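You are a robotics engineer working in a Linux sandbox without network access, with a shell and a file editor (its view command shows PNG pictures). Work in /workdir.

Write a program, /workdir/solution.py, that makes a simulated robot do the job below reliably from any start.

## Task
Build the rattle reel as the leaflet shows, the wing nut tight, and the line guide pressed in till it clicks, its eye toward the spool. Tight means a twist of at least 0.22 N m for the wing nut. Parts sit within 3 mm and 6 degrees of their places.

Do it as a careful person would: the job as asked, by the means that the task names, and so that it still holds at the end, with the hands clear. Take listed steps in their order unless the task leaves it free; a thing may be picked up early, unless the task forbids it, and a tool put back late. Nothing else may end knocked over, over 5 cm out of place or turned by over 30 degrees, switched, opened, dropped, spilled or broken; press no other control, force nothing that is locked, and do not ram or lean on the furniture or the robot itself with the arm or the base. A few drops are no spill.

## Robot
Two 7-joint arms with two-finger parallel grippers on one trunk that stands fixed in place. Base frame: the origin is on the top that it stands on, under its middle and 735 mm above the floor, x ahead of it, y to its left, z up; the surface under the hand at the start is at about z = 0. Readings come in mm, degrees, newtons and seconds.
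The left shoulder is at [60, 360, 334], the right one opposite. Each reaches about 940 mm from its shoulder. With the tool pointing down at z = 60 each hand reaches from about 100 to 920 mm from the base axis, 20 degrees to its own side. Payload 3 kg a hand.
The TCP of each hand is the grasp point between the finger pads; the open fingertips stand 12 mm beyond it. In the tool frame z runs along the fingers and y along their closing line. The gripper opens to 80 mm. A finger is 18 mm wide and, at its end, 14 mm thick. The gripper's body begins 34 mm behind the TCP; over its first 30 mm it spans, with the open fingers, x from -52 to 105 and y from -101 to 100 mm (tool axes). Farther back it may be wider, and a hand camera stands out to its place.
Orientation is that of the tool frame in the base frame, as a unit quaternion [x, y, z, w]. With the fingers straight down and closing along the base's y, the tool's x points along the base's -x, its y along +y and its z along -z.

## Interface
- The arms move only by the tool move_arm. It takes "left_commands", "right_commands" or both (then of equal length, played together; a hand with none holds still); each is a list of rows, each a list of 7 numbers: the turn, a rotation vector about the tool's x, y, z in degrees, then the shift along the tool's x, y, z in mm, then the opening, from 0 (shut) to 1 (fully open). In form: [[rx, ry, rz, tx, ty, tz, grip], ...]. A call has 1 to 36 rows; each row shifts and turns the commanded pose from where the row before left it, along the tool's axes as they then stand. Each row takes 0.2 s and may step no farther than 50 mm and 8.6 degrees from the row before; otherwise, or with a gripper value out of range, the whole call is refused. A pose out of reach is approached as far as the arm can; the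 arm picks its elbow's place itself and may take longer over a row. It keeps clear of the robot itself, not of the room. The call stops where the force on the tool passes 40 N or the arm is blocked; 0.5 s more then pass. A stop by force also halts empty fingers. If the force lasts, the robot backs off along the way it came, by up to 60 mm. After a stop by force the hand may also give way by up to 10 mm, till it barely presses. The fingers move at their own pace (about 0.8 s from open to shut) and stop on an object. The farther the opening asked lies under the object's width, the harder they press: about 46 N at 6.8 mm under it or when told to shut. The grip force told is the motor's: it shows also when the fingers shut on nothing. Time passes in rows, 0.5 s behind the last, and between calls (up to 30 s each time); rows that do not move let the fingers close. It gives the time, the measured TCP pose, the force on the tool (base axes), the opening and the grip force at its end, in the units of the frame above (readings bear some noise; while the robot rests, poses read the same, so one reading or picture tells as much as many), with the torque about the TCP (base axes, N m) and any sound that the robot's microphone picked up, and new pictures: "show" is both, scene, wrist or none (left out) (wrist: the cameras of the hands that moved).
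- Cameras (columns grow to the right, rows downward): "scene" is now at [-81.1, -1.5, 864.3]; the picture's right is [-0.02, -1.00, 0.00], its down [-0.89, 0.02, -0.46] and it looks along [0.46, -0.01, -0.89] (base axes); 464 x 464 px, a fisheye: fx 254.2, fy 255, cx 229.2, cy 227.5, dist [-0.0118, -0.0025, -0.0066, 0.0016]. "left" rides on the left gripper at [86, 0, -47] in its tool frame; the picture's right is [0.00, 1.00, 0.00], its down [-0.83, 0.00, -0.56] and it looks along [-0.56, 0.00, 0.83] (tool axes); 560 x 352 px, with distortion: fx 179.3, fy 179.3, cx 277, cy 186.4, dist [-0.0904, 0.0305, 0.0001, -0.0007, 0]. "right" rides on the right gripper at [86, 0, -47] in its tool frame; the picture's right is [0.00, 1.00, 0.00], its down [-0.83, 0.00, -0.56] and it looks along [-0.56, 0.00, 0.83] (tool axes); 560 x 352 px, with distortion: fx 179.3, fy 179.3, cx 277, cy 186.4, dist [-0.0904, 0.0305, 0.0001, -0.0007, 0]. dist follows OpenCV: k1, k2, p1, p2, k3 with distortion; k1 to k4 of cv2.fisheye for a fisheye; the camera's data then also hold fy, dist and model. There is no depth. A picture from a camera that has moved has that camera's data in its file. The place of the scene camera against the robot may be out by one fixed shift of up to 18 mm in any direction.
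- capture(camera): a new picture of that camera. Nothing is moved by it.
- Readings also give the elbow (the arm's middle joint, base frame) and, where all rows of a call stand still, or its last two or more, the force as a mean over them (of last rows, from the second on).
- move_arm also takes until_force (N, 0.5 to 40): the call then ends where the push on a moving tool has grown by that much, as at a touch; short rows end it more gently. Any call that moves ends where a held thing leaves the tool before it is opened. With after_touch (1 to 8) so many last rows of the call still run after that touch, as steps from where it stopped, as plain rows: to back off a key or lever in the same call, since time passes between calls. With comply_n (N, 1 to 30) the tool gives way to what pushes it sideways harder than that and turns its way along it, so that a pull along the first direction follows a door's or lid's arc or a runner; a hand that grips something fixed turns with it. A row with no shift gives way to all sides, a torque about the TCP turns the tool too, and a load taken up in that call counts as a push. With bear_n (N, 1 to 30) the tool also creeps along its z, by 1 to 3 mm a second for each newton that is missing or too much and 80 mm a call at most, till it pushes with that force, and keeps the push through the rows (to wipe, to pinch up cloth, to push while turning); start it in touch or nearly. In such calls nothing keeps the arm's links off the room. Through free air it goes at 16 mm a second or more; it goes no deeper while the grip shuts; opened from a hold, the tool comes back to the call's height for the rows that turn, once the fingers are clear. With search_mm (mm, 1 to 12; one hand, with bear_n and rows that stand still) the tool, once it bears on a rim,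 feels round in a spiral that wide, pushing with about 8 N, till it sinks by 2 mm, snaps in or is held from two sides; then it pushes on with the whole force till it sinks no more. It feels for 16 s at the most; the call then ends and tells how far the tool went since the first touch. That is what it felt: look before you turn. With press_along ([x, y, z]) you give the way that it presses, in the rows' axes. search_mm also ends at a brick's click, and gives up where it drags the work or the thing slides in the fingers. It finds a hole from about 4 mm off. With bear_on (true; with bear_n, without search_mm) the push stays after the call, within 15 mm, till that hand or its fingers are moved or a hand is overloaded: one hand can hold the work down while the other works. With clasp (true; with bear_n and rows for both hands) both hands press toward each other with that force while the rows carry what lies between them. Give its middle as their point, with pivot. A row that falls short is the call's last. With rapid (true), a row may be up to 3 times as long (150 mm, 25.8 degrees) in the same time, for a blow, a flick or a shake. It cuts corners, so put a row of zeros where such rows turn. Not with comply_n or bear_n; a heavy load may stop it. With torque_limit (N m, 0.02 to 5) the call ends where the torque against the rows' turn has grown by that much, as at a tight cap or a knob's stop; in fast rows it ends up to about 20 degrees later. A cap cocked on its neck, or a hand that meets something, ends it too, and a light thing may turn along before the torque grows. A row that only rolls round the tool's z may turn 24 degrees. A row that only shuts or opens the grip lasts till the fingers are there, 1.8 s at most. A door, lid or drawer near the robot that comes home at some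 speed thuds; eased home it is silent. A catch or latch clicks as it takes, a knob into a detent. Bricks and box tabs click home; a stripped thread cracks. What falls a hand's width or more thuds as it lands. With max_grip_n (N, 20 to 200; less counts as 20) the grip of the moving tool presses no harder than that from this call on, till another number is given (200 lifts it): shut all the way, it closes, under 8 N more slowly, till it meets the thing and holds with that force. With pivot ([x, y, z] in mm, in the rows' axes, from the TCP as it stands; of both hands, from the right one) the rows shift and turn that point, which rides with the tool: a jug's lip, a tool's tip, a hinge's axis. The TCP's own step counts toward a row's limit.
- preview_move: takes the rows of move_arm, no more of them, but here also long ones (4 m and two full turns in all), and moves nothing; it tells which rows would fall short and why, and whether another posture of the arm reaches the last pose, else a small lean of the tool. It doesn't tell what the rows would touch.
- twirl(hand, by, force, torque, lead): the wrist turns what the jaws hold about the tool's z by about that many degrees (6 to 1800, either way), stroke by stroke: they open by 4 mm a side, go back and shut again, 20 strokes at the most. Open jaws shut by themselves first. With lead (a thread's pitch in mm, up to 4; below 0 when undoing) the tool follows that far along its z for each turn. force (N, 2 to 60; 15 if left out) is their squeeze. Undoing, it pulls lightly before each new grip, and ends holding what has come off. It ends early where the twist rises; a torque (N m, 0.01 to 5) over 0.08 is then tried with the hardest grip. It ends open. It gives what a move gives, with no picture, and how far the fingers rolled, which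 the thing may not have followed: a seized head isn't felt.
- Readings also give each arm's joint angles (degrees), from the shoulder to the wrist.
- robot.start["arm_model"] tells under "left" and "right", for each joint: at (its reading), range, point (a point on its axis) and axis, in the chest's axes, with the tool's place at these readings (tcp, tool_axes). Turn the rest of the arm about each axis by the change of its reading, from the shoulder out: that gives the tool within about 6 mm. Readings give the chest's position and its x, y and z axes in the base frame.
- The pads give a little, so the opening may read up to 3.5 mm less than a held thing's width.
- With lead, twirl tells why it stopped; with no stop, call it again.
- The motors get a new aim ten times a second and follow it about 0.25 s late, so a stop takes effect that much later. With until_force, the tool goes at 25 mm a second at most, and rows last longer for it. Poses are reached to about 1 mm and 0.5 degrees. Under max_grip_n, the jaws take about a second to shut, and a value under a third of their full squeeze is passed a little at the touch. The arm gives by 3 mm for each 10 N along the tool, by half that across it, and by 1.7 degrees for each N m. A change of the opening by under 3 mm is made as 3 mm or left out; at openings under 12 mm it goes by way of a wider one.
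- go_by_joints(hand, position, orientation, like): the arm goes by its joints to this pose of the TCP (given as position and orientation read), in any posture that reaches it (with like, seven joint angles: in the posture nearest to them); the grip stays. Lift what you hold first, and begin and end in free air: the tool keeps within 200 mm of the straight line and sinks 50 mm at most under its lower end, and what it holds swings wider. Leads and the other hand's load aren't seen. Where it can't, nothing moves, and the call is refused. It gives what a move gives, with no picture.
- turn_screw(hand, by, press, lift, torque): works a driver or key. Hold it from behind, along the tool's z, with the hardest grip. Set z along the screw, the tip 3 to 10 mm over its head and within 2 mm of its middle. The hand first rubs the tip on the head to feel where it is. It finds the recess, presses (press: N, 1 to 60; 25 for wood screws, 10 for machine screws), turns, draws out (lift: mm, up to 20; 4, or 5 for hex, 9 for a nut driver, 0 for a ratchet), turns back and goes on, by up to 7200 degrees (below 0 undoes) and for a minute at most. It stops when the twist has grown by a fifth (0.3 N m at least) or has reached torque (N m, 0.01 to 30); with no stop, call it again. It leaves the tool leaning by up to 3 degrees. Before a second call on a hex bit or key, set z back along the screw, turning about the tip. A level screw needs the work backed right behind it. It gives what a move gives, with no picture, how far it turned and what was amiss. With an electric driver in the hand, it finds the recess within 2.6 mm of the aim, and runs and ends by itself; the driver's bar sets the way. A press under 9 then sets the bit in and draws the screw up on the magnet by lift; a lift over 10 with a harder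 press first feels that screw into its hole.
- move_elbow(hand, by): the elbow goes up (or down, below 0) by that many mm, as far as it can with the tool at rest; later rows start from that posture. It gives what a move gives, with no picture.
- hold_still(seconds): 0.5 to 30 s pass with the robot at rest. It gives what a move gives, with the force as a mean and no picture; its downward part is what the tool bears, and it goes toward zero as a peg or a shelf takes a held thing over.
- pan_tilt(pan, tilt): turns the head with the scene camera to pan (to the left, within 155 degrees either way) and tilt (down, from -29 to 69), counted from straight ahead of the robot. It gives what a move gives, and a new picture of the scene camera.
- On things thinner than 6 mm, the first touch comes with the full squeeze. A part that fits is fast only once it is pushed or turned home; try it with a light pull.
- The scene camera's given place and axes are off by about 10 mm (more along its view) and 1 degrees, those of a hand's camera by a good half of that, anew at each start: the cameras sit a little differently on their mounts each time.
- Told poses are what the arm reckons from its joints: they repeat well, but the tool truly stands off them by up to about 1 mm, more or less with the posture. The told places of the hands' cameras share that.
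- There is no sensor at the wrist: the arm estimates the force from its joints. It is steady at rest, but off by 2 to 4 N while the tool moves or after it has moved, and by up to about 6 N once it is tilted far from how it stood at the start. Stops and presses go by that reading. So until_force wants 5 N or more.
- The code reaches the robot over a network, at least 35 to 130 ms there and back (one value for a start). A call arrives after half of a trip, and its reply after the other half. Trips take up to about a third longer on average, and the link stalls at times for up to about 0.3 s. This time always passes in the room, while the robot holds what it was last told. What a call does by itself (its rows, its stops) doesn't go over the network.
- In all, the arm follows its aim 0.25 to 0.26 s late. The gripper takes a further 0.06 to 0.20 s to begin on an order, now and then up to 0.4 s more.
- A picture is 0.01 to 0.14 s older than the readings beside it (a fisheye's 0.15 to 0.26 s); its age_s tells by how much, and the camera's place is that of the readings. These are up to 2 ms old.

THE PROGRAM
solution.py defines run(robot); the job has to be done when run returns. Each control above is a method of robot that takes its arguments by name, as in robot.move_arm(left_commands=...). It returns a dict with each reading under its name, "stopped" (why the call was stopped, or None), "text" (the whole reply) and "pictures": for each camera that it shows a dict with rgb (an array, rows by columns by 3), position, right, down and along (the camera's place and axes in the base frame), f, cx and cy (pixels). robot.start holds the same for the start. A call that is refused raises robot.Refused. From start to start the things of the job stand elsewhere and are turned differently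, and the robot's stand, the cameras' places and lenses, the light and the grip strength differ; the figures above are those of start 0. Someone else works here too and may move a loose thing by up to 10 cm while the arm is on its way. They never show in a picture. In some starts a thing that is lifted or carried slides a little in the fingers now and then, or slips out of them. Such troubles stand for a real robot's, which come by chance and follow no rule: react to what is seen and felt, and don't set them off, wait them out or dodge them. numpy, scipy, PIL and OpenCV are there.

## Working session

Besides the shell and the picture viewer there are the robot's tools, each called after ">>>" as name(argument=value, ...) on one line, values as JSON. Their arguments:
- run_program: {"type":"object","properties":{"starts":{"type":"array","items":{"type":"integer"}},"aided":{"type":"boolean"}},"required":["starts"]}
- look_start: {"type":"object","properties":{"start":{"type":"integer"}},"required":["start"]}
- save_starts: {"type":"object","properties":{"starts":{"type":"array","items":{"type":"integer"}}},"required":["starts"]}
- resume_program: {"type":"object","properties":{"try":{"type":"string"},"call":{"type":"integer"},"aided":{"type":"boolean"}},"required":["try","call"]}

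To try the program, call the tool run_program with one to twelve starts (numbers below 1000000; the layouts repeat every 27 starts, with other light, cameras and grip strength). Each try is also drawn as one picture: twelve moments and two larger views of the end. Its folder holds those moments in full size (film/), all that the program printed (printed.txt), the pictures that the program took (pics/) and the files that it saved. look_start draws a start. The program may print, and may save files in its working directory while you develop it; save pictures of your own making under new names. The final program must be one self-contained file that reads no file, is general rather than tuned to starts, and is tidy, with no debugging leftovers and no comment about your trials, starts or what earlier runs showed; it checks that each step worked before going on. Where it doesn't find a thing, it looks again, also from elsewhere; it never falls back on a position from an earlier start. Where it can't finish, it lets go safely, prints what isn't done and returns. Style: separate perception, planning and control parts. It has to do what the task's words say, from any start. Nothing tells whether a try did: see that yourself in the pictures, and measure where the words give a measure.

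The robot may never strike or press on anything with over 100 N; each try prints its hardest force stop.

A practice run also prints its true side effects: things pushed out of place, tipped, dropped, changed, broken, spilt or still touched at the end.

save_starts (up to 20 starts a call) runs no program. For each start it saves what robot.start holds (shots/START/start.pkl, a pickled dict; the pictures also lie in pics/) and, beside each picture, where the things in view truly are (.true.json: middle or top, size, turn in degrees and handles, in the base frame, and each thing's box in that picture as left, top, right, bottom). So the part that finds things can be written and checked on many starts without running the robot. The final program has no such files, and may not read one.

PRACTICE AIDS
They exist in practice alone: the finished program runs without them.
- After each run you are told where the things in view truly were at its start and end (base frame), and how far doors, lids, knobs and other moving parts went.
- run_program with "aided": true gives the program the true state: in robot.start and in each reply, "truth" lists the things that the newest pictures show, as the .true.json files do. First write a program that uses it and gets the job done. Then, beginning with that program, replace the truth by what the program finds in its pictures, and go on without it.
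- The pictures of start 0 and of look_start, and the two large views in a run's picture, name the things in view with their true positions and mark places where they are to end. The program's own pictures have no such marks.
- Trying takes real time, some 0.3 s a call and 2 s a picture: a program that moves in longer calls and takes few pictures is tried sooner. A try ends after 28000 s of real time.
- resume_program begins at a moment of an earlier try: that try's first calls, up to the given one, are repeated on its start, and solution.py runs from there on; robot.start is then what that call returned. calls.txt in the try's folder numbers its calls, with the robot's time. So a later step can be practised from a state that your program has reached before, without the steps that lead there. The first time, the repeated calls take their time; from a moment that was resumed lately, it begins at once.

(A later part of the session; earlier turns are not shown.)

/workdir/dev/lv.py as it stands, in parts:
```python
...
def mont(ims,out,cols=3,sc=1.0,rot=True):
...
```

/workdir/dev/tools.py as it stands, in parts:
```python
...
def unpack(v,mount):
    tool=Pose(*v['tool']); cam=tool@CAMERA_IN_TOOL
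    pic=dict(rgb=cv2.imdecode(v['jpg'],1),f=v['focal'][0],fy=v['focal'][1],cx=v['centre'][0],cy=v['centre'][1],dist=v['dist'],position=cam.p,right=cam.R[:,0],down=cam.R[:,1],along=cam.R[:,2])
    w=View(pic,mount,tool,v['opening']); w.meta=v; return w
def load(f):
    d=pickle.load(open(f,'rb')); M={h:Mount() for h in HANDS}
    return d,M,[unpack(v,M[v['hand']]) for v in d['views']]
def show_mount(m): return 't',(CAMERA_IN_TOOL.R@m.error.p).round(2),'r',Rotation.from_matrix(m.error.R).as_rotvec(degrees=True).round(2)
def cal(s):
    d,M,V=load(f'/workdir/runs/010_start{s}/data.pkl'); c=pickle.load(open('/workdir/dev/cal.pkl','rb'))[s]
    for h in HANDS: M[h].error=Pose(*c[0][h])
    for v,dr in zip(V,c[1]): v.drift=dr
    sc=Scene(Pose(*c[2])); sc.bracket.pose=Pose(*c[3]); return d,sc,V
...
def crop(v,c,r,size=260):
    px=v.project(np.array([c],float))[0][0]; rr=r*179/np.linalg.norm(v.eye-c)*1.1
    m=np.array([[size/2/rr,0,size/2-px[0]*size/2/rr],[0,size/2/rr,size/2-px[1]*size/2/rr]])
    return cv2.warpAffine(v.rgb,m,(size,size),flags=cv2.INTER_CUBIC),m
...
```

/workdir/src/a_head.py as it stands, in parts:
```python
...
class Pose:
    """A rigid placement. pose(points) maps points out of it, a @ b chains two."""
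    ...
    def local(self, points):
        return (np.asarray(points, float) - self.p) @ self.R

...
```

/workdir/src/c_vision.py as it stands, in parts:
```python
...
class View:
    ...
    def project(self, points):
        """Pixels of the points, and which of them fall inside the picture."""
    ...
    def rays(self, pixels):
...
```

```bash
cd /workdir; cat src/d_detect.py src/e_plan.py
```

```text
# ======================================================================================
# Perception: the board, the cameras' mounts and the parts
# ======================================================================================

FOUND = 0.3


def top_view(view, frame, half, step, z):
    """The picture laid flat on level z of the frame: (colours, which cells are in view)."""
    xs, ys = np.meshgrid(np.arange(-half[0], half[0] + 1, step), np.arange(-half[1], half[1] + 1, step))
    pixels, inside = view.project(frame(np.c_[xs.ravel(), ys.ravel(), np.full(xs.size, z)]))
    return view.colours(pixels).reshape(*xs.shape, 3), inside.reshape(xs.shape)


def find_board(view):
    """The blue parts board in the head's picture, to about 2 cm, or None."""
    step, middle = 5.0, np.array([350.0, 0.0, 0.0])
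    xs, ys = np.meshgrid(np.arange(-310, 311, step), np.arange(-170, 171, step))
    on_board = (np.abs(xs) < BOARD_HALF[0]) & (np.abs(ys) < BOARD_HALF[1])
    cells = np.c_[xs.ravel(), ys.ravel(), np.full(xs.size, BOARD_TOP + 3)]
    wood = (BOARD.distance(cells) < 1) | (BRACKET.distance(BRACKET_ON_BOARD.local(cells)) < 1)
    pattern = np.where(on_board & ~wood.reshape(xs.shape), 1.0, -1.0).astype(np.float32)
    best = (-1.0, None)
    for yaw in range(0, 180, 2):
        frame = upright(middle, yaw)
        colours, inside = top_view(view, frame, (750, 750), step, BOARD_TOP)
        blueness = np.log((colours[:, :, 2].clip(0) + 8) / (colours[:, :, 0].clip(0) + 8))
        blue = (np.clip(blueness / 0.15, 0, 1) * inside).astype(np.float32)
        for flip in (0, 180):
            scores = cv2.matchTemplate(blue, pattern[::-1, ::-1] if flip else pattern, cv2.TM_CCORR)
            _, score, _, corner = cv2.minMaxLoc(scores / (pattern > 0).sum())
            if score > best[0]:
                best = (score, upright(frame([corner[0] * step - 440, corner[1] * step - 580, 0]), yaw + flip))
    return best[1] if best[0] > 0.35 else None


def seat_camera_on_fingers(views):
    """A first, rough correction of a hand camera's place from where it sees the fingers."""
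    view = views[0]
    for reach, step, blur in ((16, 1.6, 2.0), (2, 0.5, 1.0)):
        shifts = grid(reach, step, np.eye(3))
        score = sum(scan([v], Body(finger_marks(v.opening), v.tool), shifts @ v.pose.R.T, blur=blur,
                         on_gripper=True) for v in views)
        view.mount.error = view.mount.error @ Pose(-shifts[score.argmax()])


def calibrate(views, board, bracket):
    """Fixes a hand camera's mount and the places of board and bracket; gives the share matched."""
    seat_camera_on_fingers(views)
    for view in views:
        seen = board.at(board.pose)
        for reach, step, blur in ((51, 3.0, 2.5), (4, 1.0, 1.0)):
            shifts = grid(reach, step)
            score = scan([view], seen, shifts, blur=blur)
            score += scan([view], bracket.at(seen.pose @ BRACKET_ON_BOARD), shifts, blur=blur)
            seen.pose = seen.pose.shifted(shifts[score.argmax()])
        view.drift = board.pose.p - seen.pose.p
    offset = np.median([view.drift for view in views], axis=0)
    board.pose = board.pose.shifted(-offset)
    for view in views:
        view.drift = np.zeros(3)
    loose = (5, 5, 2, 0, 0, 2)
    fit(views, [(board, loose)], reaches=(9, 7, 6, 5, 4, 3), mount=(3, 3, 3, 1, 1, 1), drift=0.1)
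    bracket.pose = board.pose @ BRACKET_ON_BOARD
    return fit(views, [(board, loose), (bracket, loose)], reaches=(3, 2.5, 2, 1.5, 1.5),
               mount=(3, 3, 3, 1, 1, 1), drift=0.2)


def locate_leaflet(views, scene):
    shifts = grid(48, 3.0, scene.board.pose.R.T[:2])
    tries = [scene.leaflet.at(scene.leaflet.pose.turned(turn(EZ, yaw))) for yaw in range(-6, 7)]
    scores = np.array([scan(views, body, shifts, [scene.board], blur=1.5) for body in tries])
    best, shift = np.unravel_index(scores.argmax(), scores.shape)
    if scores.max() > 0.4:
        scene.leaflet.pose = tries[best].pose.shifted(shifts[shift])
        fit(views, [(scene.leaflet, (5, 5, 0, 1, 0, 2), scene.leaflet.pose)], [scene.board])


def learn_board_colour(views, scene):
    points = scene.board.pose(grid(130, 13, (2 * EX, EY)) + (BOARD_TOP + 1) * EZ)
    tones = [view.colours(view.project(points[view.sees(points, scene.solids())])[0], view.tones) for view in views]
    views[0].mount.board_colour = np.median(np.vstack(tones), axis=0)


def overlap(views, body, others):
    """How well the body's outline and the patch of its colour cover each other, 0 to 1."""
    common = either = 0.0
    for view in views:
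        pixels, inside = view.project(body.pose(body.shape.corners))
        if inside.mean() > 0.5:
            low, high = pixels.min(0), pixels.max(0)
            ticks = [np.linspace(a - 0.3 * (b - a), b + 0.3 * (b - a), 40) for a, b in zip(low, high)]
            pixels = np.stack(np.meshgrid(*ticks), -1).reshape(-1, 2)
            rays, depth = view.rays(pixels), np.linalg.norm(body.middle - view.eye)
            depths = np.minimum(depth, (body.lowest + 3 - view.eye[2]) / np.minimum(rays[:, 2], -1e-3))
            seen = view.sees(view.eye + rays * depths[:, None], others, 1.0)
            covered = body.hides(view.eye, view.eye + 2 * depth * rays[seen])
            like = view.colours(pixels[seen], view.likeness(body.name))[:, 0].clip(0, 1)
            common += (like * covered).sum()
            either += np.maximum(like, covered).sum() + 0.1 * (~seen).sum()
    return common / max(either, 100.0)


def settle(views, body, others, sigmas, reach=0.0):
    """Lays the body on its picture from up to reach mm off; gives how well it agrees there, 0 to 1."""
    if reach:
        shifts = grid(reach, reach / 5)
        body.pose = body.pose.shifted(shifts[scan(views, body, shifts, others).argmax()])
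    share = fit(views, [(body, sigmas, Pose(body.middle))], others, reaches=(4, 3, 2, 1.5))
    return float(np.sqrt(share * overlap(views, body, others)))


def colour_peaks(views, name, scene, frame, half, most):
    """Places within the area round the frame where the part's colour stands on the table in all views."""
    step, shape = 3.0, SHAPES[name]
    xs, ys = np.meshgrid(np.arange(-half[0], half[0] + 1, step), np.arange(-half[1], half[1] + 1, step))
    points = frame(np.c_[xs.ravel(), ys.ravel(), np.zeros(xs.size)])
    size = np.ptp(shape.corners, axis=0)
    points[:, 2] = scene.ground(points) + min(size.min() / 2, 8.0)
    total, count = np.zeros(xs.size), np.zeros(xs.size)
    for view in views:
        seen = view.sees(points, scene.solids(), 1.0)
        seen[seen] = view.sees(points[seen], [scene.stand, scene.leaflet, Body(MASTS, Pose())], 6.0)
        total[seen] += view.colours(view.project(points[seen])[0], view.likeness(name))[:, 0]
        count += seen
    colour = (total / (count + 0.3)).reshape(xs.shape)
    blur = np.median(size) / 4 / step
    merit = cv2.GaussianBlur(colour, (0, 0), blur) - cv2.GaussianBlur(colour, (0, 0), 4 * blur)
    peaks = np.flatnonzero((merit >= cv2.dilate(merit, np.ones((int(4 * blur) | 3,) * 2))) & (merit > 0.1))
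    return points[peaks[np.argsort(-merit.ravel()[peaks])][:most]]


def stances(name, place, scene):
    """The ways in which the part may rest with its middle over the place: lists of poses, with sigmas."""
    shape = SHAPES[name]
    foot = shape.corners[shape.corners[:, 2] < 1.5] * [1, 1, 0]
    level = np.median(scene.ground(place + 0.4 * foot))
    slope = np.linalg.lstsq(np.c_[foot[:, :2], np.ones(len(foot))], scene.ground(place + foot), rcond=None)[0]

    def resting(R):
        body = Body(shape, Pose(place - R @ shape.middle, R))
        return body.pose.shifted((level - body.lowest) * EZ)

    spins = [turn(EZ, yaw) for yaw in range(0, PERIODS.get(name, 1), 6 if "half" in name else 12)]
    yield [resting(R) for R in spins], (3, 3, 0.5, 0.7, 0.7, 6)
    if "half" in name and 0.03 < np.hypot(*slope[:2]) < 0.4:
        tipped = turn_between(EZ, unit([-slope[0], -slope[1], 1]))
        yield [Pose([*resting(tipped).p[:2], slope[2] + 1], tipped @ R) for R in spins], (4, 4, 3, 5, 5, 6)
    if name == "wing nut":
        yield [resting(turn(EZ, yaw) @ turn(EY, 20)) for yaw in range(0, 360, 15)], (3, 3, 2, 8, 8, 8)
    for tilt in LYING.get(name, [])[:1]:
        yield [resting(turn(EZ, yaw) @ turn(EX, tilt)) for yaw in range(0, 360, 15)], (3, 3, 0.5, 1, 1, 10)


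def recognise(views, name, place, scene):
    """The likeliest pose of such a part at about this place: (agreement, body)."""
    others, found = scene.solids(), []
    middle = np.array([*place[:2], scene.ground(place[None])[0] + 10])
    views = sorted((view for view in views if view.sees(middle[None], others)[0]),
                   key=lambda view: np.linalg.norm(view.eye - middle))[:3]
    shifts = grid(*((12, 2.0) if "half" in name else (6, 1.2)))
    for poses, sigmas in stances(name, place, scene):
        bodies = [Body(SHAPES[name], pose, name) for pose in poses]
        scores = np.array([scan(views, body, shifts, others, most=150) for body in bodies])
        for k in np.argsort(-scores.max(1))[:3]:
            bodies[k].pose = bodies[k].pose.shifted(shifts[scores[k].argmax()])
            found.append((settle(views, bodies[k], others, sigmas), bodies[k]))
    return max(found, key=lambda item: item[0])


class Scene:
    """What the robot knows to stand on the table."""

    AREA = (400, 300)

    def __init__(self, board_pose):
        self.board = Body(BOARD, board_pose, "board")
        self.bracket = Body(BRACKET, board_pose @ BRACKET_ON_BOARD, "bracket")
        self.leaflet = Body(LEAFLET, board_pose @ LEAFLET_BEHIND_BOARD, "leaflet")
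        self.stand = Body(STAND, Pose(), "stand")
        self.clutter, self.loose, self.built = [], [], []

    def solids(self, without=None):
        fixed = [self.board, self.bracket, self.leaflet, self.stand]
        return [body for body in fixed + self.clutter + self.loose + self.built if body is not without]

    def ground(self, points):
        """The height of the broad, level top that lies under each point."""
        heights = np.zeros(len(points))
        for body in [self.board, self.bracket, *(b for b in self.built if "half" in b.name)]:
            for frame, *size in body.shape.boxes + body.shape.cylinders:
                q = np.abs((body.pose @ frame).local(points))[:, :2]
                if len(size) == 2:
                    on = (np.hypot(*q.T) < size[0]) & (size[0] > 20)
                else:
                    on = (q < size[0][:2]).all(1) & (size[0][:2].min() > 10)
                heights[on] = np.maximum(heights[on], body.pose(frame.p)[2] + np.atleast_1d(size[-1])[-1])
        return heights

    def search(self, views, name, count=1, near=None, reach=130):
        """Looks for loose parts of this name, anywhere or near a place, and takes them into the scene."""
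        frame, half = (self.board.pose, self.AREA) if near is None else (Pose(near), (reach, reach))
        found = [recognise(views, name, place, self) for place in colour_peaks(views, name, self, frame, half, count + 2)]
        taken = []
        for agreement, body in sorted(found, key=lambda item: -item[0]):
            body.agreement = agreement
            if agreement > FOUND and len(taken) < count and all(np.linalg.norm(body.middle - b.middle) > 12 for b in taken):
                taken.append(body)
        self.rejected = [a for a, b in found if b not in taken]
        self.loose += taken
        return taken


# ======================================================================================
# Planning: room, reach and routes
# ======================================================================================

class Relief:
    """The height of all that stands on the table, on a 1 mm grid, grown sideways by some margins."""

    MARGINS = (1, 3, 6, 12)
    CORNER, CELLS = np.array([-250.0, -950.0]), np.array([1350, 1600])

    def __init__(self, bodies):
        hulls = [body.pose(hull) for body in bodies for hull in body.shape.hulls]
        hulls.sort(key=lambda hull: hull[:, 2].max())
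        self.levels = [np.zeros(self.CELLS[::-1], np.float32) for _ in self.MARGINS]
        for hull in hulls:
            outline = cv2.convexHull(np.rint((hull[:, :2] - self.CORNER) * 8).astype(np.int32))
            top = max(float(hull[:, 2].max()), 0.0)
            for margin, level in zip(self.MARGINS, self.levels):
                cv2.fillConvexPoly(level, outline, top, cv2.LINE_8, 3)
                if margin > 1:
                    cv2.polylines(level, [outline], True, top, 2 * margin - 1, cv2.LINE_8, 3)

    def rise(self, points):
        """How far the points must rise to be clear, for each margin (below 0: room to spare)."""
        col, row = np.clip(np.rint(points[:, :2] - self.CORNER), 0, self.CELLS - 1).astype(int).T
        return np.array([(level[row, col] - points[:, 2]).max() for level in self.levels])


@functools.lru_cache(maxsize=None)
def hand_body():
    """Points on the hand behind the fingers, with some room to spare."""
    shape = Shape().solid_box((-22, -103, -62), (22, 103, -32.5)).solid_box((-32, -103, -104), (32, 103, -62))
    shape.solid_box((-54, -22, -100), (-22, 22, -41)).solid_box((22, -22, -90), (75, 22, -56))
    shape.solid_box((72, -24, -90), (107, 24, -31))
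    return np.vstack([shape.skin(6.0), Shape().solid_cylinder(52, -180, -104).skin(14.0)])


def hand_points(opening, shut=None):
    """Points on the hand, with all that the fingers sweep from the opening to where they shut."""
    shut = opening if shut is None else shut
    shape = Shape()
    for side in (-1, 1):
        inner, outer = side * shut / 2, side * opening / 2
        shape.solid_box((-9, inner, -6.5), (9, outer + side * 14.5, FINGERTIP))
        shape.solid_box((-10.5, inner + side * 8, -14), (10.5, outer + side * 21, -6.5))
        shape.solid_box((-10.5, inner + side * 12, -34), (10.5, outer + side * 26.5, -14))
    return np.vstack([shape.skin(3.0), hand_body()])


class Chain:
    """An arm's joints: in what posture it holds a pose of the tool, and how hard that is."""

    BALL = unit([p for p in itertools.product((-1, 0, 1), repeat=3) if any(p)])

    def __init__(self, start, hand):
        model = start["arm_model"][hand]
        chest = Pose(start["chest position"], np.array(start["chest axes"]).T)
        self.rest, self.limits = np.array(model["at"], float), np.array(model["range"], float).T
        self.points, self.axes = chest(model["point"]), np.array(model["axis"]) @ chest.R.T
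        self.tool = chest @ Pose(model["tcp"], np.array(model["tool_axes"]).T)
        self.shoulder = self.points[0]
        self.roll_sense = -np.sign(self.axes[6] @ self.tool.axis)

    def forward(self, joints):
        """Points and axes of the joints, and places and axes of the tool, for rows of joint angles."""
        R, t = np.tile(np.eye(3), (len(joints), 1, 1)), np.zeros((len(joints), 3))
        points, axes = [], []
        for k in range(7):
            points.append(R @ self.points[k] + t)
            axes.append(R @ self.axes[k])
            spin = Rotation.from_rotvec(axes[k] * (joints[:, [k]] - self.rest[k]), degrees=True).as_matrix()
            R, t = spin @ R, points[k] + np.einsum("nij,nj->ni", spin, t - points[k])
        return np.stack(points, 1), np.stack(axes, 1), R @ self.tool.p + t, R @ self.tool.R

    def postures(self, poses):
        """Joint angles for the poses with the elbow up, and a strain that is infinite out of reach."""
        p, R = np.array([pose.p for pose in poses]), np.array([pose.R for pose in poses])
        joints = np.tile([0.0, 15.0, 0.0, 120.0, 0.0, 45.0, 0.0], (len(poses), 1))
        bearing = np.array([self.bearing(pose) - self.bearing(self.tool) for pose in poses])
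        twist = np.array([twist_of(pose.R) - twist_of(self.tool.R) for pose in poses])
        joints[:, 0] = self.rest[0] + self.axes[0, 2] * bearing
        joints[:, 6] = self.rest[6] + self.roll_sense * (twist - bearing)
        for _ in range(25):
            points, axes, at, facing = self.forward(joints)
            miss = np.c_[p - at, 300 * Rotation.from_matrix(R @ facing.transpose(0, 2, 1)).as_rotvec()]
            J = np.concatenate([np.cross(axes, at[:, None] - points), 300 * axes], 2) * [[1], [1], [0], *[[1]] * 4]
            pull = np.linalg.solve(J.transpose(0, 2, 1) @ J + 150 * np.eye(6), miss[:, :, None])
            joints += np.clip(np.degrees(J @ pull)[:, :, 0], -20, 20)
            joints[:, 3] = joints[:, 3].clip(30, 185)
        middle = self.limits.mean(0)
        joints[:, 6] = middle[6] + wrap(joints[:, 6] - middle[6])
        room = np.minimum(joints - self.limits[0], self.limits[1] - joints)
        room[:, 3] = np.minimum(room[:, 3] + 8, joints[:, 3] - 38)
        strain = (np.maximum(1 - room / [20, 20, 20, 18, 60, 20, 60], 0) ** 2).sum(1)
        for centre, back, need in ((self.shoulder * [1, -1, 0], 210, 210), (self.shoulder * [1, -1, 0], 100, 170),
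                                   (0 * EZ, 210, 165)):
            gap = np.linalg.norm((p - back * R[:, :, 2] - centre)[:, :2], axis=1)
            strain += (np.maximum(need - gap, 0) / 18) ** 2
        return joints, np.where((np.linalg.norm(miss, axis=1) < 3) & (room.min(1) > 2), strain, np.inf)

    def bearing(self, pose):
        return heading_of(pose([0, 0, -210]) - self.shoulder)

    def link_points(self, joints):
        """For each posture, points on the wrist and the forearm."""
        points, axes, _, _ = self.forward(joints)
        elbow, wrist, flange = points[:, 3], points[:, 5], points[:, 6]
        head = flange + axes[:, 6] * ((wrist - flange) * axes[:, 6]).sum(1, keepdims=True)
        balls = [(head, 72), (wrist, 85), (0.7 * wrist + 0.3 * elbow, 85), (0.35 * wrist + 0.65 * elbow, 75)]
        return np.concatenate([centre[:, None] + r * self.BALL for centre, r in balls], 1)


def twist_of(R):
    """The heading of a tool, once it is swung back to point straight down."""
    return heading_of(turn_between(R[:, 2], -EZ) @ -R[:, 0])


def sweep(chain, start, goal, roll):
    """Poses from start to goal, turning the way round in which the last joint rolls by about roll."""
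    wanted = chain.roll_sense * roll + chain.bearing(goal) - chain.bearing(start)
    first = twist_of(start.R)
    twist = wanted + wrap(twist_of(goal.R) - first - wanted)
    swings = [Rotation.from_matrix(turn_between(-EZ, pose.axis)).as_rotvec() for pose in (start, goal)]
    count = 1 + int(max(np.linalg.norm(goal.p - start.p) / 42, abs(twist) / 7.5,
                        np.degrees(np.linalg.norm(swings[1] - swings[0])) / 7.5))
    return [Pose(start.p + t * (goal.p - start.p),
                 Rotation.from_rotvec((1 - t) * swings[0] + t * swings[1]).as_matrix() @ tool_down(first + t * twist))
            for t in np.arange(1, count + 1) / count]


def routes(chain, joints, start, goal, cloud, relief, floor, hubs):
    """Ways from start to goal that go up, across and down, clear of everything; the shortest first."""
    for hub in [None, *hubs]:
        stops = [goal]
        if hub is not None:
            halfway = sweep(chain, start, goal, chain.postures([goal])[0][0, 6] - joints[6])
            stops.insert(0, Pose([*hub[:2], max(start.p[2], goal.p[2])], tool_down(twist_of(halfway[len(halfway) // 2].R))))
        way, roll = [start], joints[6]
        for stop, posture in zip(stops, chain.postures(stops)[0]):
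            way += sweep(chain, way[-1], stop, posture[6] - roll)
            roll = posture[6]
        links = chain.link_points(chain.postures(way)[0])
        heights = []
        for pose, link in zip(way, links):
            points = pose(cloud)
            rise = max(relief.rise(points)[-1] + 10, floor - points[:, 2].min(), relief.rise(link)[0])
            heights.append(pose.p[2] + rise)
        heights = np.array(heights)
        ends = np.linspace(max(start.p[2], heights[0]), max(goal.p[2], heights[-1]), len(way))
        level = np.maximum(ends, np.minimum(np.maximum.accumulate(heights), np.maximum.accumulate(heights[::-1])[::-1]))
        if level.max() < 460:
            yield [Pose([*pose.p[:2], z], pose.R) for pose, z in zip(way, level)] + [goal]
```

```bash
cd /workdir; cat src/f_control.py dev/tools.py dev/rec.py dev/x_data.py dev/x_hand.py dev/t_find.py dev/t_cal.py dev/lv.py
```

```text
# ======================================================================================
# Control
# ======================================================================================

class Stuck(Exception):
    """A step that the robot can't do."""


class Arm:
    """One arm: its readings, the pose that it was last told, and its camera."""

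    def __init__(self, robot, hand):
        self.robot, self.hand = robot, hand
        self.mount, self.chain = Mount(), Chain(robot.start, hand)
        self.held, self.parked = None, False
        self.read(robot.start)
        self.aim = self.pose
        self.opening = FULL_OPENING if self.width > 75 else self.width

    def read(self, reply):
        def reading(name):
            return np.array(reply[f"{self.hand}_{name}"], float)

        self.reply = reply
        self.pose = Pose(reading("position"), Rotation.from_quat(reading("orientation")).as_matrix())
        self.width = float(reading("width"))
        self.force, self.torque = reading("wrist_force"), reading("wrist_torque")
        self.joints = reading("joint angles")

    def rows_through(self, poses, step=48.0, swing=8.4):
        """Rows that lead from the aim through the poses, each with the aim that it leaves."""
        rows, start = [], self.aim
        for goal in poses:
            spin = Rotation.from_matrix(start.R.T @ goal.R).as_rotvec(degrees=True)
            count = int(max(np.linalg.norm(goal.p - start.p) / step, np.linalg.norm(spin) / swing)) + 1
            shift, R = (goal.p - start.p) / count, Rotation.from_rotvec(spin / count, degrees=True).as_matrix()
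            for _ in range(count):
                row = [*(spin / count), *(shift @ start.R), self.opening / FULL_OPENING]
                start = Pose(start.p + shift, start.R @ R)
                rows.append(([float(x) for x in row], start))
        return rows

    def send(self, rows, **options):
        self.read(self.robot.move_arm(**{f"{self.hand}_commands": rows}, **options))
        return not self.reply["stopped"] and "out of reach" not in self.reply["text"]

    def move(self, poses, step=48.0, swing=8.4, **options):
        """Goes through the poses; tells whether the arm got to the end."""
        rows = self.rows_through(poses, step, swing)
        for first in range(0, len(rows), 36):
            chunk = rows[first:first + 36]
            before, self.aim = self.aim, chunk[-1][1]
            if not self.send([row for row, _ in chunk], **options):
                self.resume_from_stop(before)
                return False
            self.follow_reading()
        return True

    def resume_from_stop(self, before):
        if "row's line" in (self.reply["stopped"] or "") and np.allclose(before.R, self.aim.R, atol=1e-3):
            way = unit(self.aim.p - before.p)
            self.aim = self.aim.shifted(way * (way @ (self.pose.p - self.aim.p)))
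            if np.linalg.norm(self.aim.p - self.pose.p) < 2.0:
                return
        self.aim = self.pose

    def follow_reading(self):
        """Draws the reckoned aim toward the reading: in free air the arm keeps that close to it."""
        spin = Rotation.from_matrix(self.pose.R @ self.aim.R.T).as_rotvec()
        gap = self.pose.p - self.aim.p
        if np.linalg.norm(self.force) < 6.0:
            self.aim = Pose(self.pose.p - np.clip(0.7 * gap, -0.45, 0.45),
                            Rotation.from_rotvec(0.25 * spin).as_matrix() @ self.aim.R)

    def can_follow(self, poses):
        stride = len(poses) // 16 + 1
        poses = [poses[0], *poses[1:-2:stride], *poses[-2:]]
        rows = [row for row, _ in self.rows_through(poses, step=600.0, swing=90.0)]
        try:
            return "fall short" not in self.robot.preview_move(**{f"{self.hand}_commands": rows})["text"]
        except self.robot.Refused:
            return False

    def still_row(self):
        return [0.0] * 6 + [self.opening / FULL_OPENING]

    def set_opening(self, opening, **options):
        self.opening = float(np.clip(opening, 0, FULL_OPENING))
        self.send([self.still_row()] * 2, **options)

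    def look(self):
        self.send([self.still_row()], show="wrist")
        return View(self.reply["pictures"][self.hand], self.mount, self.pose, self.width)

    def cloud(self):
        """Points on the hand and on what it holds, in the tool's frame."""
        held = [] if self.held is None else [self.held.pose(self.held.shape.skin(4.0))]
        return np.vstack([hand_points(max(self.width, self.opening)), *held])


class Rig:
    """Both arms, moved round the things of the scene; one is parked while the other works."""

    PARKS = {"left": (-15.0, 380.0, 430.0), "right": (-100.0, 420.0, 400.0)}
    CRUISE = 85.0

    def __init__(self, robot, scene):
        self.scene = scene
        self.arms = {hand: Arm(robot, hand) for hand in HANDS}

    def travel(self, arm, goal, floor=CRUISE):
        """Takes the hand to the goal by a clear way; tells whether it got there."""
        for other in self.arms.values():
            if other is not arm and not other.parked:
                self.park(other)
        return self.drive(arm, goal, floor)

    def drive(self, arm, goal, floor):
        arm.parked = False
        hubs = [self.scene.board.pose([x, 0, 0]) for x in (0, 200)] + [arm.chain.shoulder + 430 * EX]
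        for way in routes(arm.chain, arm.joints, arm.aim, goal, arm.cloud(), Relief(self.scene.solids()), floor, hubs):
            if arm.can_follow(way):
                return arm.move(way)
        return False

    def park(self, arm):
        bearing, radius, z = self.PARKS[arm.hand]
        place = arm.chain.shoulder + radius * toward(bearing)
        arm.parked = self.drive(arm, Pose([*place[:2], z], tool_down(bearing)), 150.0)
        if not arm.parked:
            raise Stuck(f"the {arm.hand} arm can't get out of the way")
import pickle,sys,glob,os
from lv import mont
exec(''.join(open(f).read() for f in sorted(glob.glob('/workdir/src/*.py'))))
np.set_printoptions(precision=2,suppress=True,linewidth=160)
def overlay(view,bodies,others=(),sc=4,pad=12,box=None,grip=False,draw=True):
    E=[visible_edges(view,b,[*bodies,*others],grip)[1] for b in bodies]; A=np.vstack(E)
    if box is None:
        if not len(A): return np.zeros((20,20,3),np.uint8)
        lo=np.maximum(A.min(0)-pad,0).astype(int); hi=np.minimum(A.max(0)+pad,view.rgb.shape[1::-1]).astype(int)
    else: lo,hi=np.array(box[:2]),np.array(box[2:])
    if sc>20: sc=sc/max(hi-lo)
    im=cv2.resize(view.rgb[lo[1]:hi[1],lo[0]:hi[0]],None,fx=sc,fy=sc,interpolation=cv2.INTER_CUBIC)
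    if draw:
      for e,col in zip(E,itertools.cycle([(0,255,0),(0,255,255),(255,0,255)])):
        for q in (e-lo+0.5)*sc-0.5: cv2.circle(im,(int(q[0]*16),int(q[1]*16)),10,col,-1,cv2.LINE_AA,4)
    return im
def old_views():
    M={h:Mount() for h in HANDS}
    for h,d in [('left',[2.69,-2.22,-3.37]),('right',[3.66,2.7,-1])]:
        M[h].error=Pose(np.array(d)@CAMERA_IN_TOOL.R,Rotation.from_rotvec([-.5,.28,-.28],degrees=True).as_matrix())
    out=[]
    for f in ['005','006']:
        out.append([View(v['pic'],M[v['h']],Pose(*v['pose']),v['w']) for v in pickle.load(open(f'/workdir/runs/{f}_start0/views.pkl','rb'))])
    return M,out[0],out[1]
def measure(views,make,dims,pose,sig,reaches=(5,4,3,2,2,1.5,1.5),others=(),dsig=2.0,drift=0.3,fixed=()):
    """joint fit of dimensions and pose"""
    keys=[k for k in dims if k not in fixed]; dims=dict(dims); body=Body(make(**dims),pose); n=len(keys)
    S=np.r_[np.full(n,dsig),np.array(sig)*[1,1,1,.01745,.01745,.01745],np.full(3*len(views),drift)]; tot=np.zeros(len(S))
    for reach in reaches:
        JJ=[];MM=[];WW=[]
        for v,view in enumerate(views):
            eye=body.pose.local(view.eye); P0=body.pose(body.shape.edges(eye)[0])
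            pts,px,nr,dk=visible_edges(view,body,others)
            if not len(pts): continue
            idx=np.array([np.abs(P0-p).sum(1).argmin() for p in pts])
            m,w=match_edges(view,px,nr,dk,reach)
            g=np.stack([((view.project(pts+0.05*e)[0]-px)*nr).sum(1)/0.05 for e in np.eye(3)],1)
            J=np.zeros((len(pts),len(S)))
            for i,k in enumerate(keys):
                for h in (1e-5,-1e-5):
                    P1=body.pose(make(**{**dims,k:dims[k]+h}).edges(eye)[0])
                    if len(P1)==len(P0): J[:,i]=((P1-P0)[idx]*g).sum(1)/h; break
            J[:,n:n+6]=np.c_[g,np.cross(pts-body.pose.p,g)]; J[:,n+6+3*v:n+9+3*v]=-g
            JJ.append(J*S);MM.append(m);WW.append(w)
        J,m,w0=np.vstack(JJ),np.concatenate(MM),np.concatenate(WW); st=np.zeros(len(S))
        for sc in (.7*reach,.5*reach,.35*reach,.3*reach):
            w=w0/(1+((m-J@st)/sc)**2)**2/.49; H=J.T@(J*w[:,None])+np.eye(len(S)); st=np.linalg.solve(H,J.T@(w*m)-tot)
        tot+=st; d=st*S
        for i,k in enumerate(keys): dims[k]+=d[i]
        body=Body(make(**dims),body.pose.turned(Rotation.from_rotvec(d[n+3:n+6]).as_matrix()).shifted(d[n:n+3]))
        for v,view in enumerate(views): view.drift=view.drift+d[n+6+3*v:n+9+3*v]
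    sd=np.sqrt(np.diag(np.linalg.inv(H)))*S
    print(' '.join('%s=%.2f(%.2f)'%(k,dims[k],sd[i]) for i,k in enumerate(keys)),'| p',body.pose.p,'yaw %.2f tilt %.2f'%(body.pose.yaw,body.pose.tilt),'share %.2f'%np.mean(w0*(np.abs(m-J@st)<.7)))
    return body
NAMES = {"spool spacer": "spacer", "spool bushing": "bushing", "red spool half": "red half", "cream spool half": "cream half", "reel bell": "bell", "spool rung": "rung", "drag washer": "washer", "wing nut": "wing nut", "line guide": "guide"}
def unpack(v,mount):
    tool=Pose(*v['tool']); cam=tool@CAMERA_IN_TOOL
    pic=dict(rgb=cv2.imdecode(v['jpg'],1),f=v['focal'][0],fy=v['focal'][1],cx=v['centre'][0],cy=v['centre'][1],dist=v['dist'],position=cam.p,right=cam.R[:,0],down=cam.R[:,1],along=cam.R[:,2])
    w=View(pic,mount,tool,v['opening']); w.meta=v; return w
def load(f):
    d=pickle.load(open(f,'rb')); M={h:Mount() for h in HANDS}
    return d,M,[unpack(v,M[v['hand']]) for v in d['views']]
def show_mount(m): return 't',(CAMERA_IN_TOOL.R@m.error.p).round(2),'r',Rotation.from_matrix(m.error.R).as_rotvec(degrees=True).round(2)
def cal(s):
    d,M,V=load(f'/workdir/runs/010_start{s}/data.pkl'); c=pickle.load(open('/workdir/dev/cal.pkl','rb'))[s]
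    for h in HANDS: M[h].error=Pose(*c[0][h])
    for v,dr in zip(V,c[1]): v.drift=dr
    sc=Scene(Pose(*c[2])); sc.bracket.pose=Pose(*c[3]); return d,sc,V
STARTS=[0,2,3,7,8,9,12,21,23,24]
def crop(v,c,r,size=260):
    px=v.project(np.array([c],float))[0][0]; rr=r*179/np.linalg.norm(v.eye-c)*1.1
    m=np.array([[size/2/rr,0,size/2-px[0]*size/2/rr],[0,size/2/rr,size/2-px[1]*size/2/rr]])
    return cv2.warpAffine(v.rgb,m,(size,size),flags=cv2.INTER_CUBIC),m
def cropover(v,body,r,size=260,others=(),c=None):
    im,m=crop(v,body.pose([0,0,body.shape.skin(50)[:,2].max()/2]) if c is None else c,r,size)
    for q in visible_edges(v,body,others)[1]@m[:,:2].T+m[:,2]: cv2.circle(im,(int(q[0]*16),int(q[1]*16)),12,(0,255,0),-1,cv2.LINE_AA,4)
    return im
def true_bodies(d):
    out=[]
    for t in d['truth']:
        if t['name'] in NAMES:
            n=NAMES[t['name']]; b=Body(SHAPES[n],upright([*t['centre'][:2],t['centre'][2]-t['size'][2]/2],t['yaw']),n); b.t=t
            if t['tilt']<3: b.pose.p[2]=t['foot_top_z'][0]
            out.append(b)
    return out


# ---- development recorder
import pickle, time as _time
NAMES = {"spool spacer": "spacer", "spool bushing": "bushing", "red spool half": "red half", "cream spool half": "cream half", "reel bell": "bell", "spool rung": "rung", "drag washer": "washer", "wing nut": "wing nut", "line guide": "guide"}
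class Rec:
    def __init__(s, robot):
        s._r = robot; s.start = robot.start; s.Refused = robot.Refused; s.n = 0; s.truth = robot.start.get("truth"); s.last = robot.start; s.spent = {}
    def __getattr__(s, name):
        f = getattr(s._r, name)
        def call(*a, **k):
            t = _time.time(); r = f(*a, **k); s.n += 1
            key = name + ('+pic' if r.get('pictures') else ''); c = s.spent.setdefault(key, [0, 0.]); c[0] += 1; c[1] += _time.time() - t
            if r.get("truth"): s.truth = r["truth"]
            if name == 'preview_move':
                if 'fall short' in r['text']: print('  PREVIEW', s.n, r['text'][:130].replace('\n', ' | '))
            elif 'time' in r:
                s.last = r
                if 'out of reach' in r['text']: print('  REACH', s.n, r['text'][:200].replace('\n', ' | '))
            return r
        return call
def pack(view, **k):
    return dict(jpg=cv2.imencode('.png', view.rgb)[1], focal=view.focal, centre=view.centre, dist=view.dist, tool=(view.tool.p, view.tool.R), opening=view.opening, **k)
SURVEY = {"left": [(-90, -20, 190, 180, -25), (-40, -50, 170, -90, -10), (20, -10, 190, 0, -25), (-60, -20, 190, 80, -15)],
          "right": [(200, -70, 190, -20, -25), (230, -10, 170, 90, -10), (200, -50, 190, 190, -20)]}
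def run(robot):
    robot = Rec(robot); out = []
    scene = Scene(find_board(View(robot.start["pictures"]["scene"], Mount())))
    rig = Rig(robot, scene); b0 = scene.board.pose
    for arm in rig.arms.values():
        arm.move([arm.aim.shifted(EZ * max(0, 350 - arm.aim.p[2]))])
    T = {}
    def note():
        for t in robot.truth: T[(t['name'], tuple(t['centre']))] = t
    for hand in HANDS:
        arm = rig.arms[hand]
        for x, y, z, hd, lean in SURVEY[hand]:
            ok = rig.travel(arm, Pose(b0([x, y, z]), tool_down(b0.yaw + hd, lean)), 150)
            if not ok: print('travel failed', hand, x, y, hd, arm.joints, arm.reply['stopped'])
            v = arm.look(); note()
            out.append(pack(v, hand=hand, kind='survey', truth=robot.truth))
    print('survey done', robot.last['time'], {k: (v[0], round(v[1])) for k, v in robot.spent.items()})
    scene.__init__(upright([320, -168, 0], -45))
    for t in T.values():
        if t['name'] in NAMES: scene.loose.append(Body(Shape().solid_cylinder(t['size'][0] / 2, 0, t['foot_top_z'][1]), Pose([*t['centre'][:2], 0]), NAMES[t['name']]))
    relief = Relief(scene.solids())
    todo = [t for t in T.values() if NAMES.get(t['name']) in ('spacer', 'red half', 'cream half', 'bell', 'wing nut')]
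    todo.sort(key=lambda t: t['centre'][1] - t['centre'][0])
    for t in todo:
        c = np.array(t['centre']); hand = 'left' if np.hypot(c[0] - 60, c[1] - 360) < 740 else 'right'; arm = rig.arms[hand]; used = []
        for k in range(2):
            poses = [Pose(c + EZ * (70 + 30 * ('half' in t['name'])), tool_down(h, l)) for h in range(0, 360, 15) for l in (-25, -8, 8, 20)]
            J, S = arm.chain.postures(poses); cloud = arm.cloud()
            cost = [s + abs(180 - p.tilt - 8) / 30 + (p.axis @ p.R[:, 0] * 0 + (p.R[2, 0] < 0)) * .3 + abs(j[6] - arm.joints[6]) / 300 + (relief.rise(p(cloud))[-1] > -8) * 100 + sum(abs(wrap(twist_of(p.R) - u)) < 70 for u in used) * 10 for p, j, s in zip(poses, J, S)]
            for i in np.argsort(cost)[:3]:
                if cost[i] < 50 and rig.travel(arm, poses[i]): used.append(twist_of(poses[i].R)); break
            else:
                print('no view', t['name'], c, np.sort(cost)[:3], arm.reply['stopped']); continue
            v = arm.look(); out.append(pack(v, hand=hand, kind='close', thing=t, truth=robot.truth))
    print('done', robot.last['time'], {k: (v[0], round(v[1])) for k, v in robot.spent.items()})
    pickle.dump(dict(views=out, board=(b0.p, b0.R), truth=list(T.values())), open('data.pkl', 'wb'))
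SURVEY = {"left": [(-90, -20, 190, 180, -25), (-40, -50, 170, -90, -10), (20, -10, 190, 0, -25), (-60, -20, 190, 80, -15)],
          "right": [(200, -70, 190, -20, -25), (230, -10, 170, 90, -10), (200, -50, 190, 190, -20)]}
def run(robot):
    robot = Rec(robot); out = []
    scene = Scene(upright([320, -168, 0], -45)); rig = Rig(robot, scene); b0 = scene.board.pose
    for arm in rig.arms.values():
        arm.move([arm.aim.shifted(EZ * max(0, 350 - arm.aim.p[2]))])
    L, R = rig.arms['left'], rig.arms['right']
    rig.travel(R, Pose([470, -400, 230], tool_down(130, 15)))
    for hd in (-140, -95, -50, 40):
        print(rig.drive(L, Pose([330, -200, 170], tool_down(hd)), 150))
        if hd == -95: L.set_opening(30)
        out.append(pack(R.look(), hand='right', other=(L.pose.p, L.pose.R, L.width)))
    pickle.dump(dict(views=out), open('data.pkl', 'wb'))
from tools import *
import time
ims=[]
for s in ([int(a) for a in sys.argv[1:]] or STARTS):
    d,sc,V=cal(s); B=true_bodies(d); S=[v for v in V if v.meta['kind']=='survey']
    for h in HANDS: learn_board_colour([v for v in S if v.meta['hand']==h],sc)
    locate_leaflet(S,sc)
    sc.loose=[Body(SHAPES[n],sc.board.pose@Pose(p),n) for n,ps in HOLDERS.items() for p in ps]
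    t=time.time(); out=[]
    for n,c in (('red half',1),('cream half',1),('bell',3),('spacer',1),('wing nut',1)):
        F=sc.search(S,n,c)
        for b in F:
            tb=min([x for x in B if x.name==n],key=lambda x:np.linalg.norm(x.middle-b.middle))
            e=np.linalg.norm((b.middle-tb.t['centre'])[:2])
            out.append('%s %.2f e%.0f t%.0f/%.0f'%(n[:4],b.agreement,e,b.pose.tilt,tb.t['tilt'])+(' y%.0f'%wrap(b.pose.yaw-tb.pose.yaw,PERIODS[n]) if n in PERIODS else ''))
        out.append('%s(%.2f)'%('MISSING' if len(F)<c else '',max(sc.rejected+[0])))
    print(s,'%.0fs'%(time.time()-t),' | '.join(out),flush=True)
from tools import *
import time
ALL={}
for f in sorted(glob.glob('/workdir/runs/010_start*/data.pkl')):
    s=int(f.split('start')[1].split('/')[0]); d,M,V=load(f)
    sc=Scene(Pose(*d['board']))
    for h in HANDS:
        vs=[v for v in V if v.meta['hand']==h and v.meta['kind']=='survey']
        sh=calibrate(vs,sc.board,sc.bracket)
        print(s,h[0],'%.2f'%sh,*show_mount(M[h]),sc.board.pose.p,'%.2f'%sc.board.pose.yaw,sc.bracket.pose.p,'%.2f'%sc.bracket.pose.yaw,'%.2f'%np.abs([v.drift for v in vs]).max())
    ALL[s]=({h:(M[h].error.p,M[h].error.R) for h in HANDS},[v.drift for v in V],(sc.board.pose.p,sc.board.pose.R),(sc.bracket.pose.p,sc.bracket.pose.R))
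pickle.dump(ALL,open('cal.pkl','wb'))
import pickle,cv2,numpy as np,sys
def mont(ims,out,cols=3,sc=1.0,rot=True):
    ims=[cv2.resize(np.ascontiguousarray(i[::-1,::-1] if rot else i),None,fx=sc,fy=sc,interpolation=cv2.INTER_CUBIC) for i in ims]
    h=max(i.shape[0] for i in ims); w=max(i.shape[1] for i in ims)
    rows=(len(ims)+cols-1)//cols
    M=np.zeros((h*rows,w*cols,3),np.uint8)
    for k,i in enumerate(ims):
        cv2.putText(i,str(k),(3,14),0,0.5,(255,255,0),1)
        M[k//cols*h:k//cols*h+i.shape[0],k%cols*w:k%cols*w+i.shape[1]]=i
    cv2.imwrite(out,M[:,:,::-1])
```

View /workdir/start0/pics/000_scene.png

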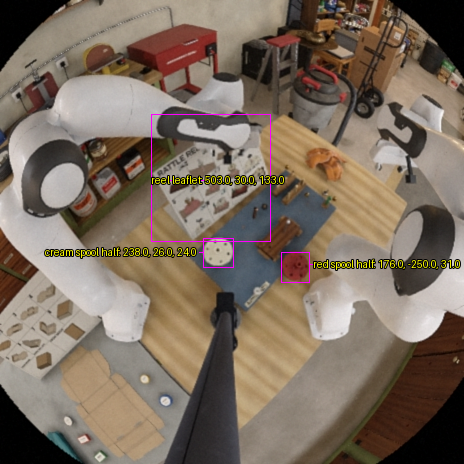

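```bash
cd /workdir/dev; cat > t_hand.py <<'E'
from tools import *
d8,sc,V8=cal(8); M={v.meta['hand']:v.mount for v in V8}
d=pickle.load(open('/workdir/runs/011_start8/data.pkl','rb'))
ims=[]
for v in d['views']:
    w=unpack(v,M['right']); p,R,wd=v['other']; T=Pose(p,R)
    boxes=[((-22,-103,-62),(22,103,-32.5)),((-32,-103,-104),(32,103,-62)),((-54,-22,-100),(-22,22,-41)),((22,-22,-90),(75,22,-56)),((72,-24,-90),(107,24,-31))]
    for s in(-1,1):
        i=s*wd/2
        boxes+=[((-9,i,-6.5),(9,i+s*14.5,12.3)),((-10.5,i+s*8,-14),(10.5,i+s*21,-6.5)),((-10.5,i+s*12,-34),(10.5,i+s*26.5,-14))]
    im,m=crop(w,T([20,0,-45]),125,600)
    for lo,hi in boxes:
        C=np.array(list(itertools.product(*zip(lo,hi))),float)
        for a,b in itertools.combinations(range(8),2):
            if (C[a]!=C[b]).sum()==1:
                q=w.project(T(np.linspace(C[a],C[b],8)))[0]@m[:,:2].T+m[:,2]
                cv2.polylines(im,[(q*16).astype(np.int32)],False,(0,255,0),1,cv2.LINE_AA,4)
    ims.append(im)
mont(ims,'/workdir/pics/hand.png',2)
E
python3 t_hand.py
```

```text
(no output)
```

View /workdir/pics/hand.png

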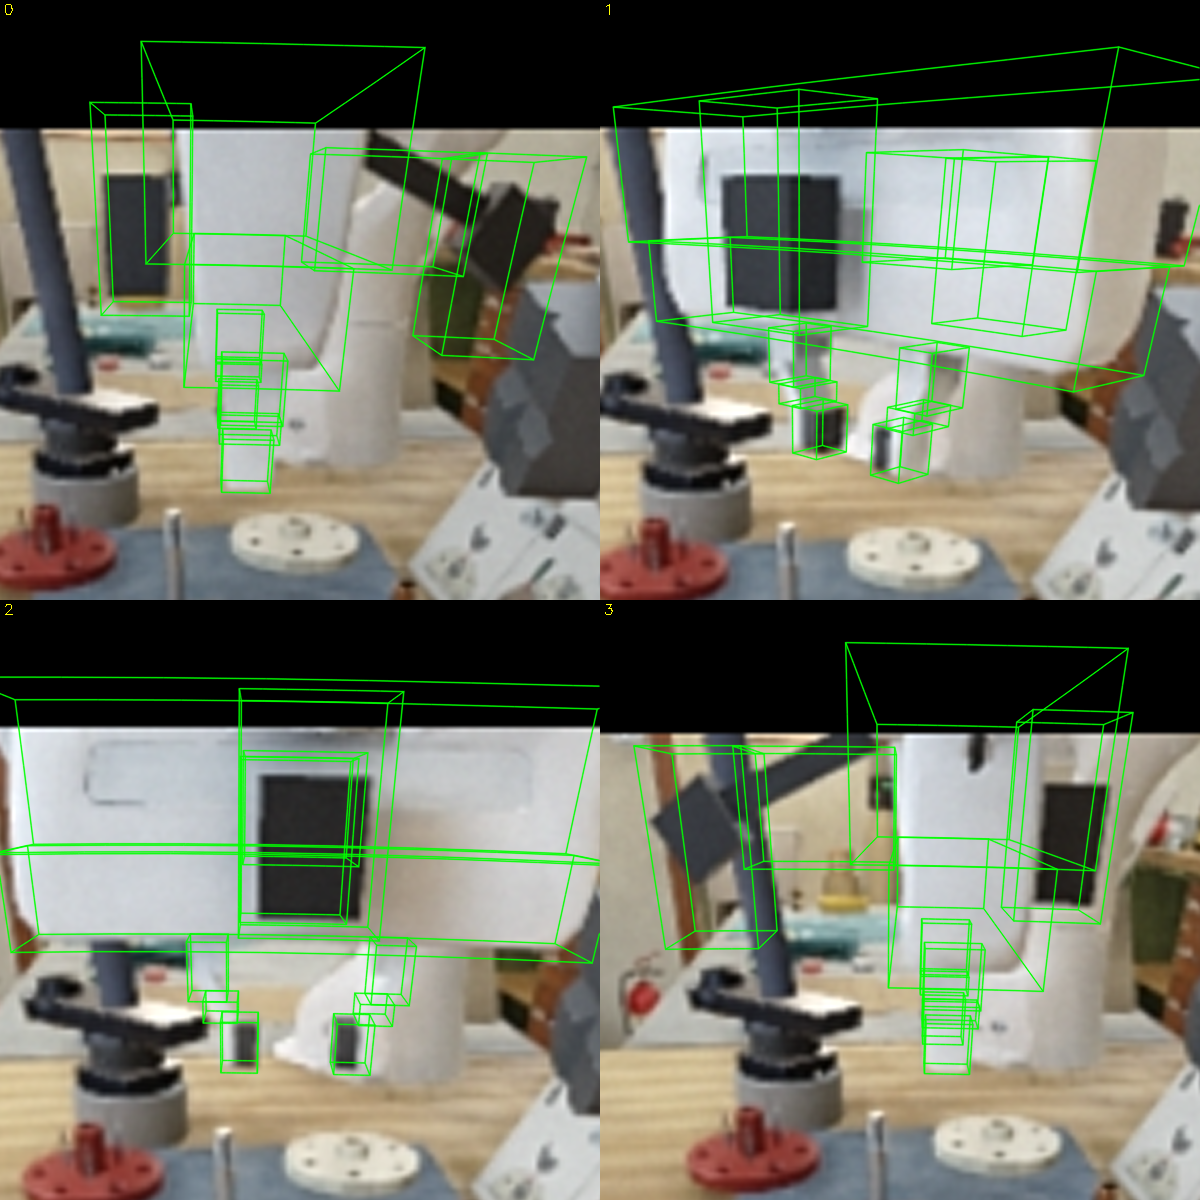

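```bash
cd /workdir/dev; cat > t_hand2.py <<'E'
from tools import *
d8,sc,V8=cal(8); M={v.meta['hand']:v.mount for v in V8}
d=pickle.load(open('/workdir/runs/011_start8/data.pkl','rb'))
W=[unpack(v,M['right']) for v in d['views']]; T=[Pose(*v['other'][:2]) for v in d['views']]
print(show_mount(M['left']))
def back(k,pts,y):
    im,m=crop(W[k],T[k]([20,0,-45]),125,600)
    q=599-(np.array(pts,float)-[600*(k%2),600*(k//2)])
    px=(q-m[:,2])/m[0,0]; r=W[k].rays(px)@T[k].R; e=T[k].local(W[k].eye)
    print(k,'eye',e.round(0)); print((e+r*((np.sign(e[1])*y-e[1])/r[:,1])[:,None]).round(1))
back(0,[(503,290),(556,228),(513,184),(463,245)],10)
back(0,[(368,165),(470,222)],5)
back(0,[(102,175),(102,297),(168,297)],15)
back(3,[(697,882),(652,820),(698,775),(745,835)],10)
back(3,[(1108,785),(1100,905),(1040,903)],15)
E
python3 t_hand2.py
```

```text
('t', array([-2.42, -0.98, -0.01]), 'r', array([-0.58,  0.17, -0.11]))
0 eye [-17. 332. -76.]
[[ 94.6  10.  -51.4]
 [108.6  10.  -70.9]
 [ 89.8  10.  -82.6]
 [ 76.4  10.  -64.7]]
0 eye [-17. 332. -76.]
[[ 39.5   5.  -86.3]
 [ 78.8   5.  -71.4]]
0 eye [-17. 332. -76.]
[[-51.9  15.  -81.9]
 [-54.   15.  -46. ]
 [-29.8  15.  -46.2]]
3 eye [  17. -332.  -75.]
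[[ 95.2 -10.  -51.2]
 [108.6 -10.  -70.1]
 [ 90.1 -10.  -82.7]
 [ 75.6 -10.  -65.6]]
3 eye [  17. -332.  -75.]
[[-51.1 -15.  -81.7]
 [-54.6 -15.  -46.2]
 [-32.3 -15.  -46.2]]
```

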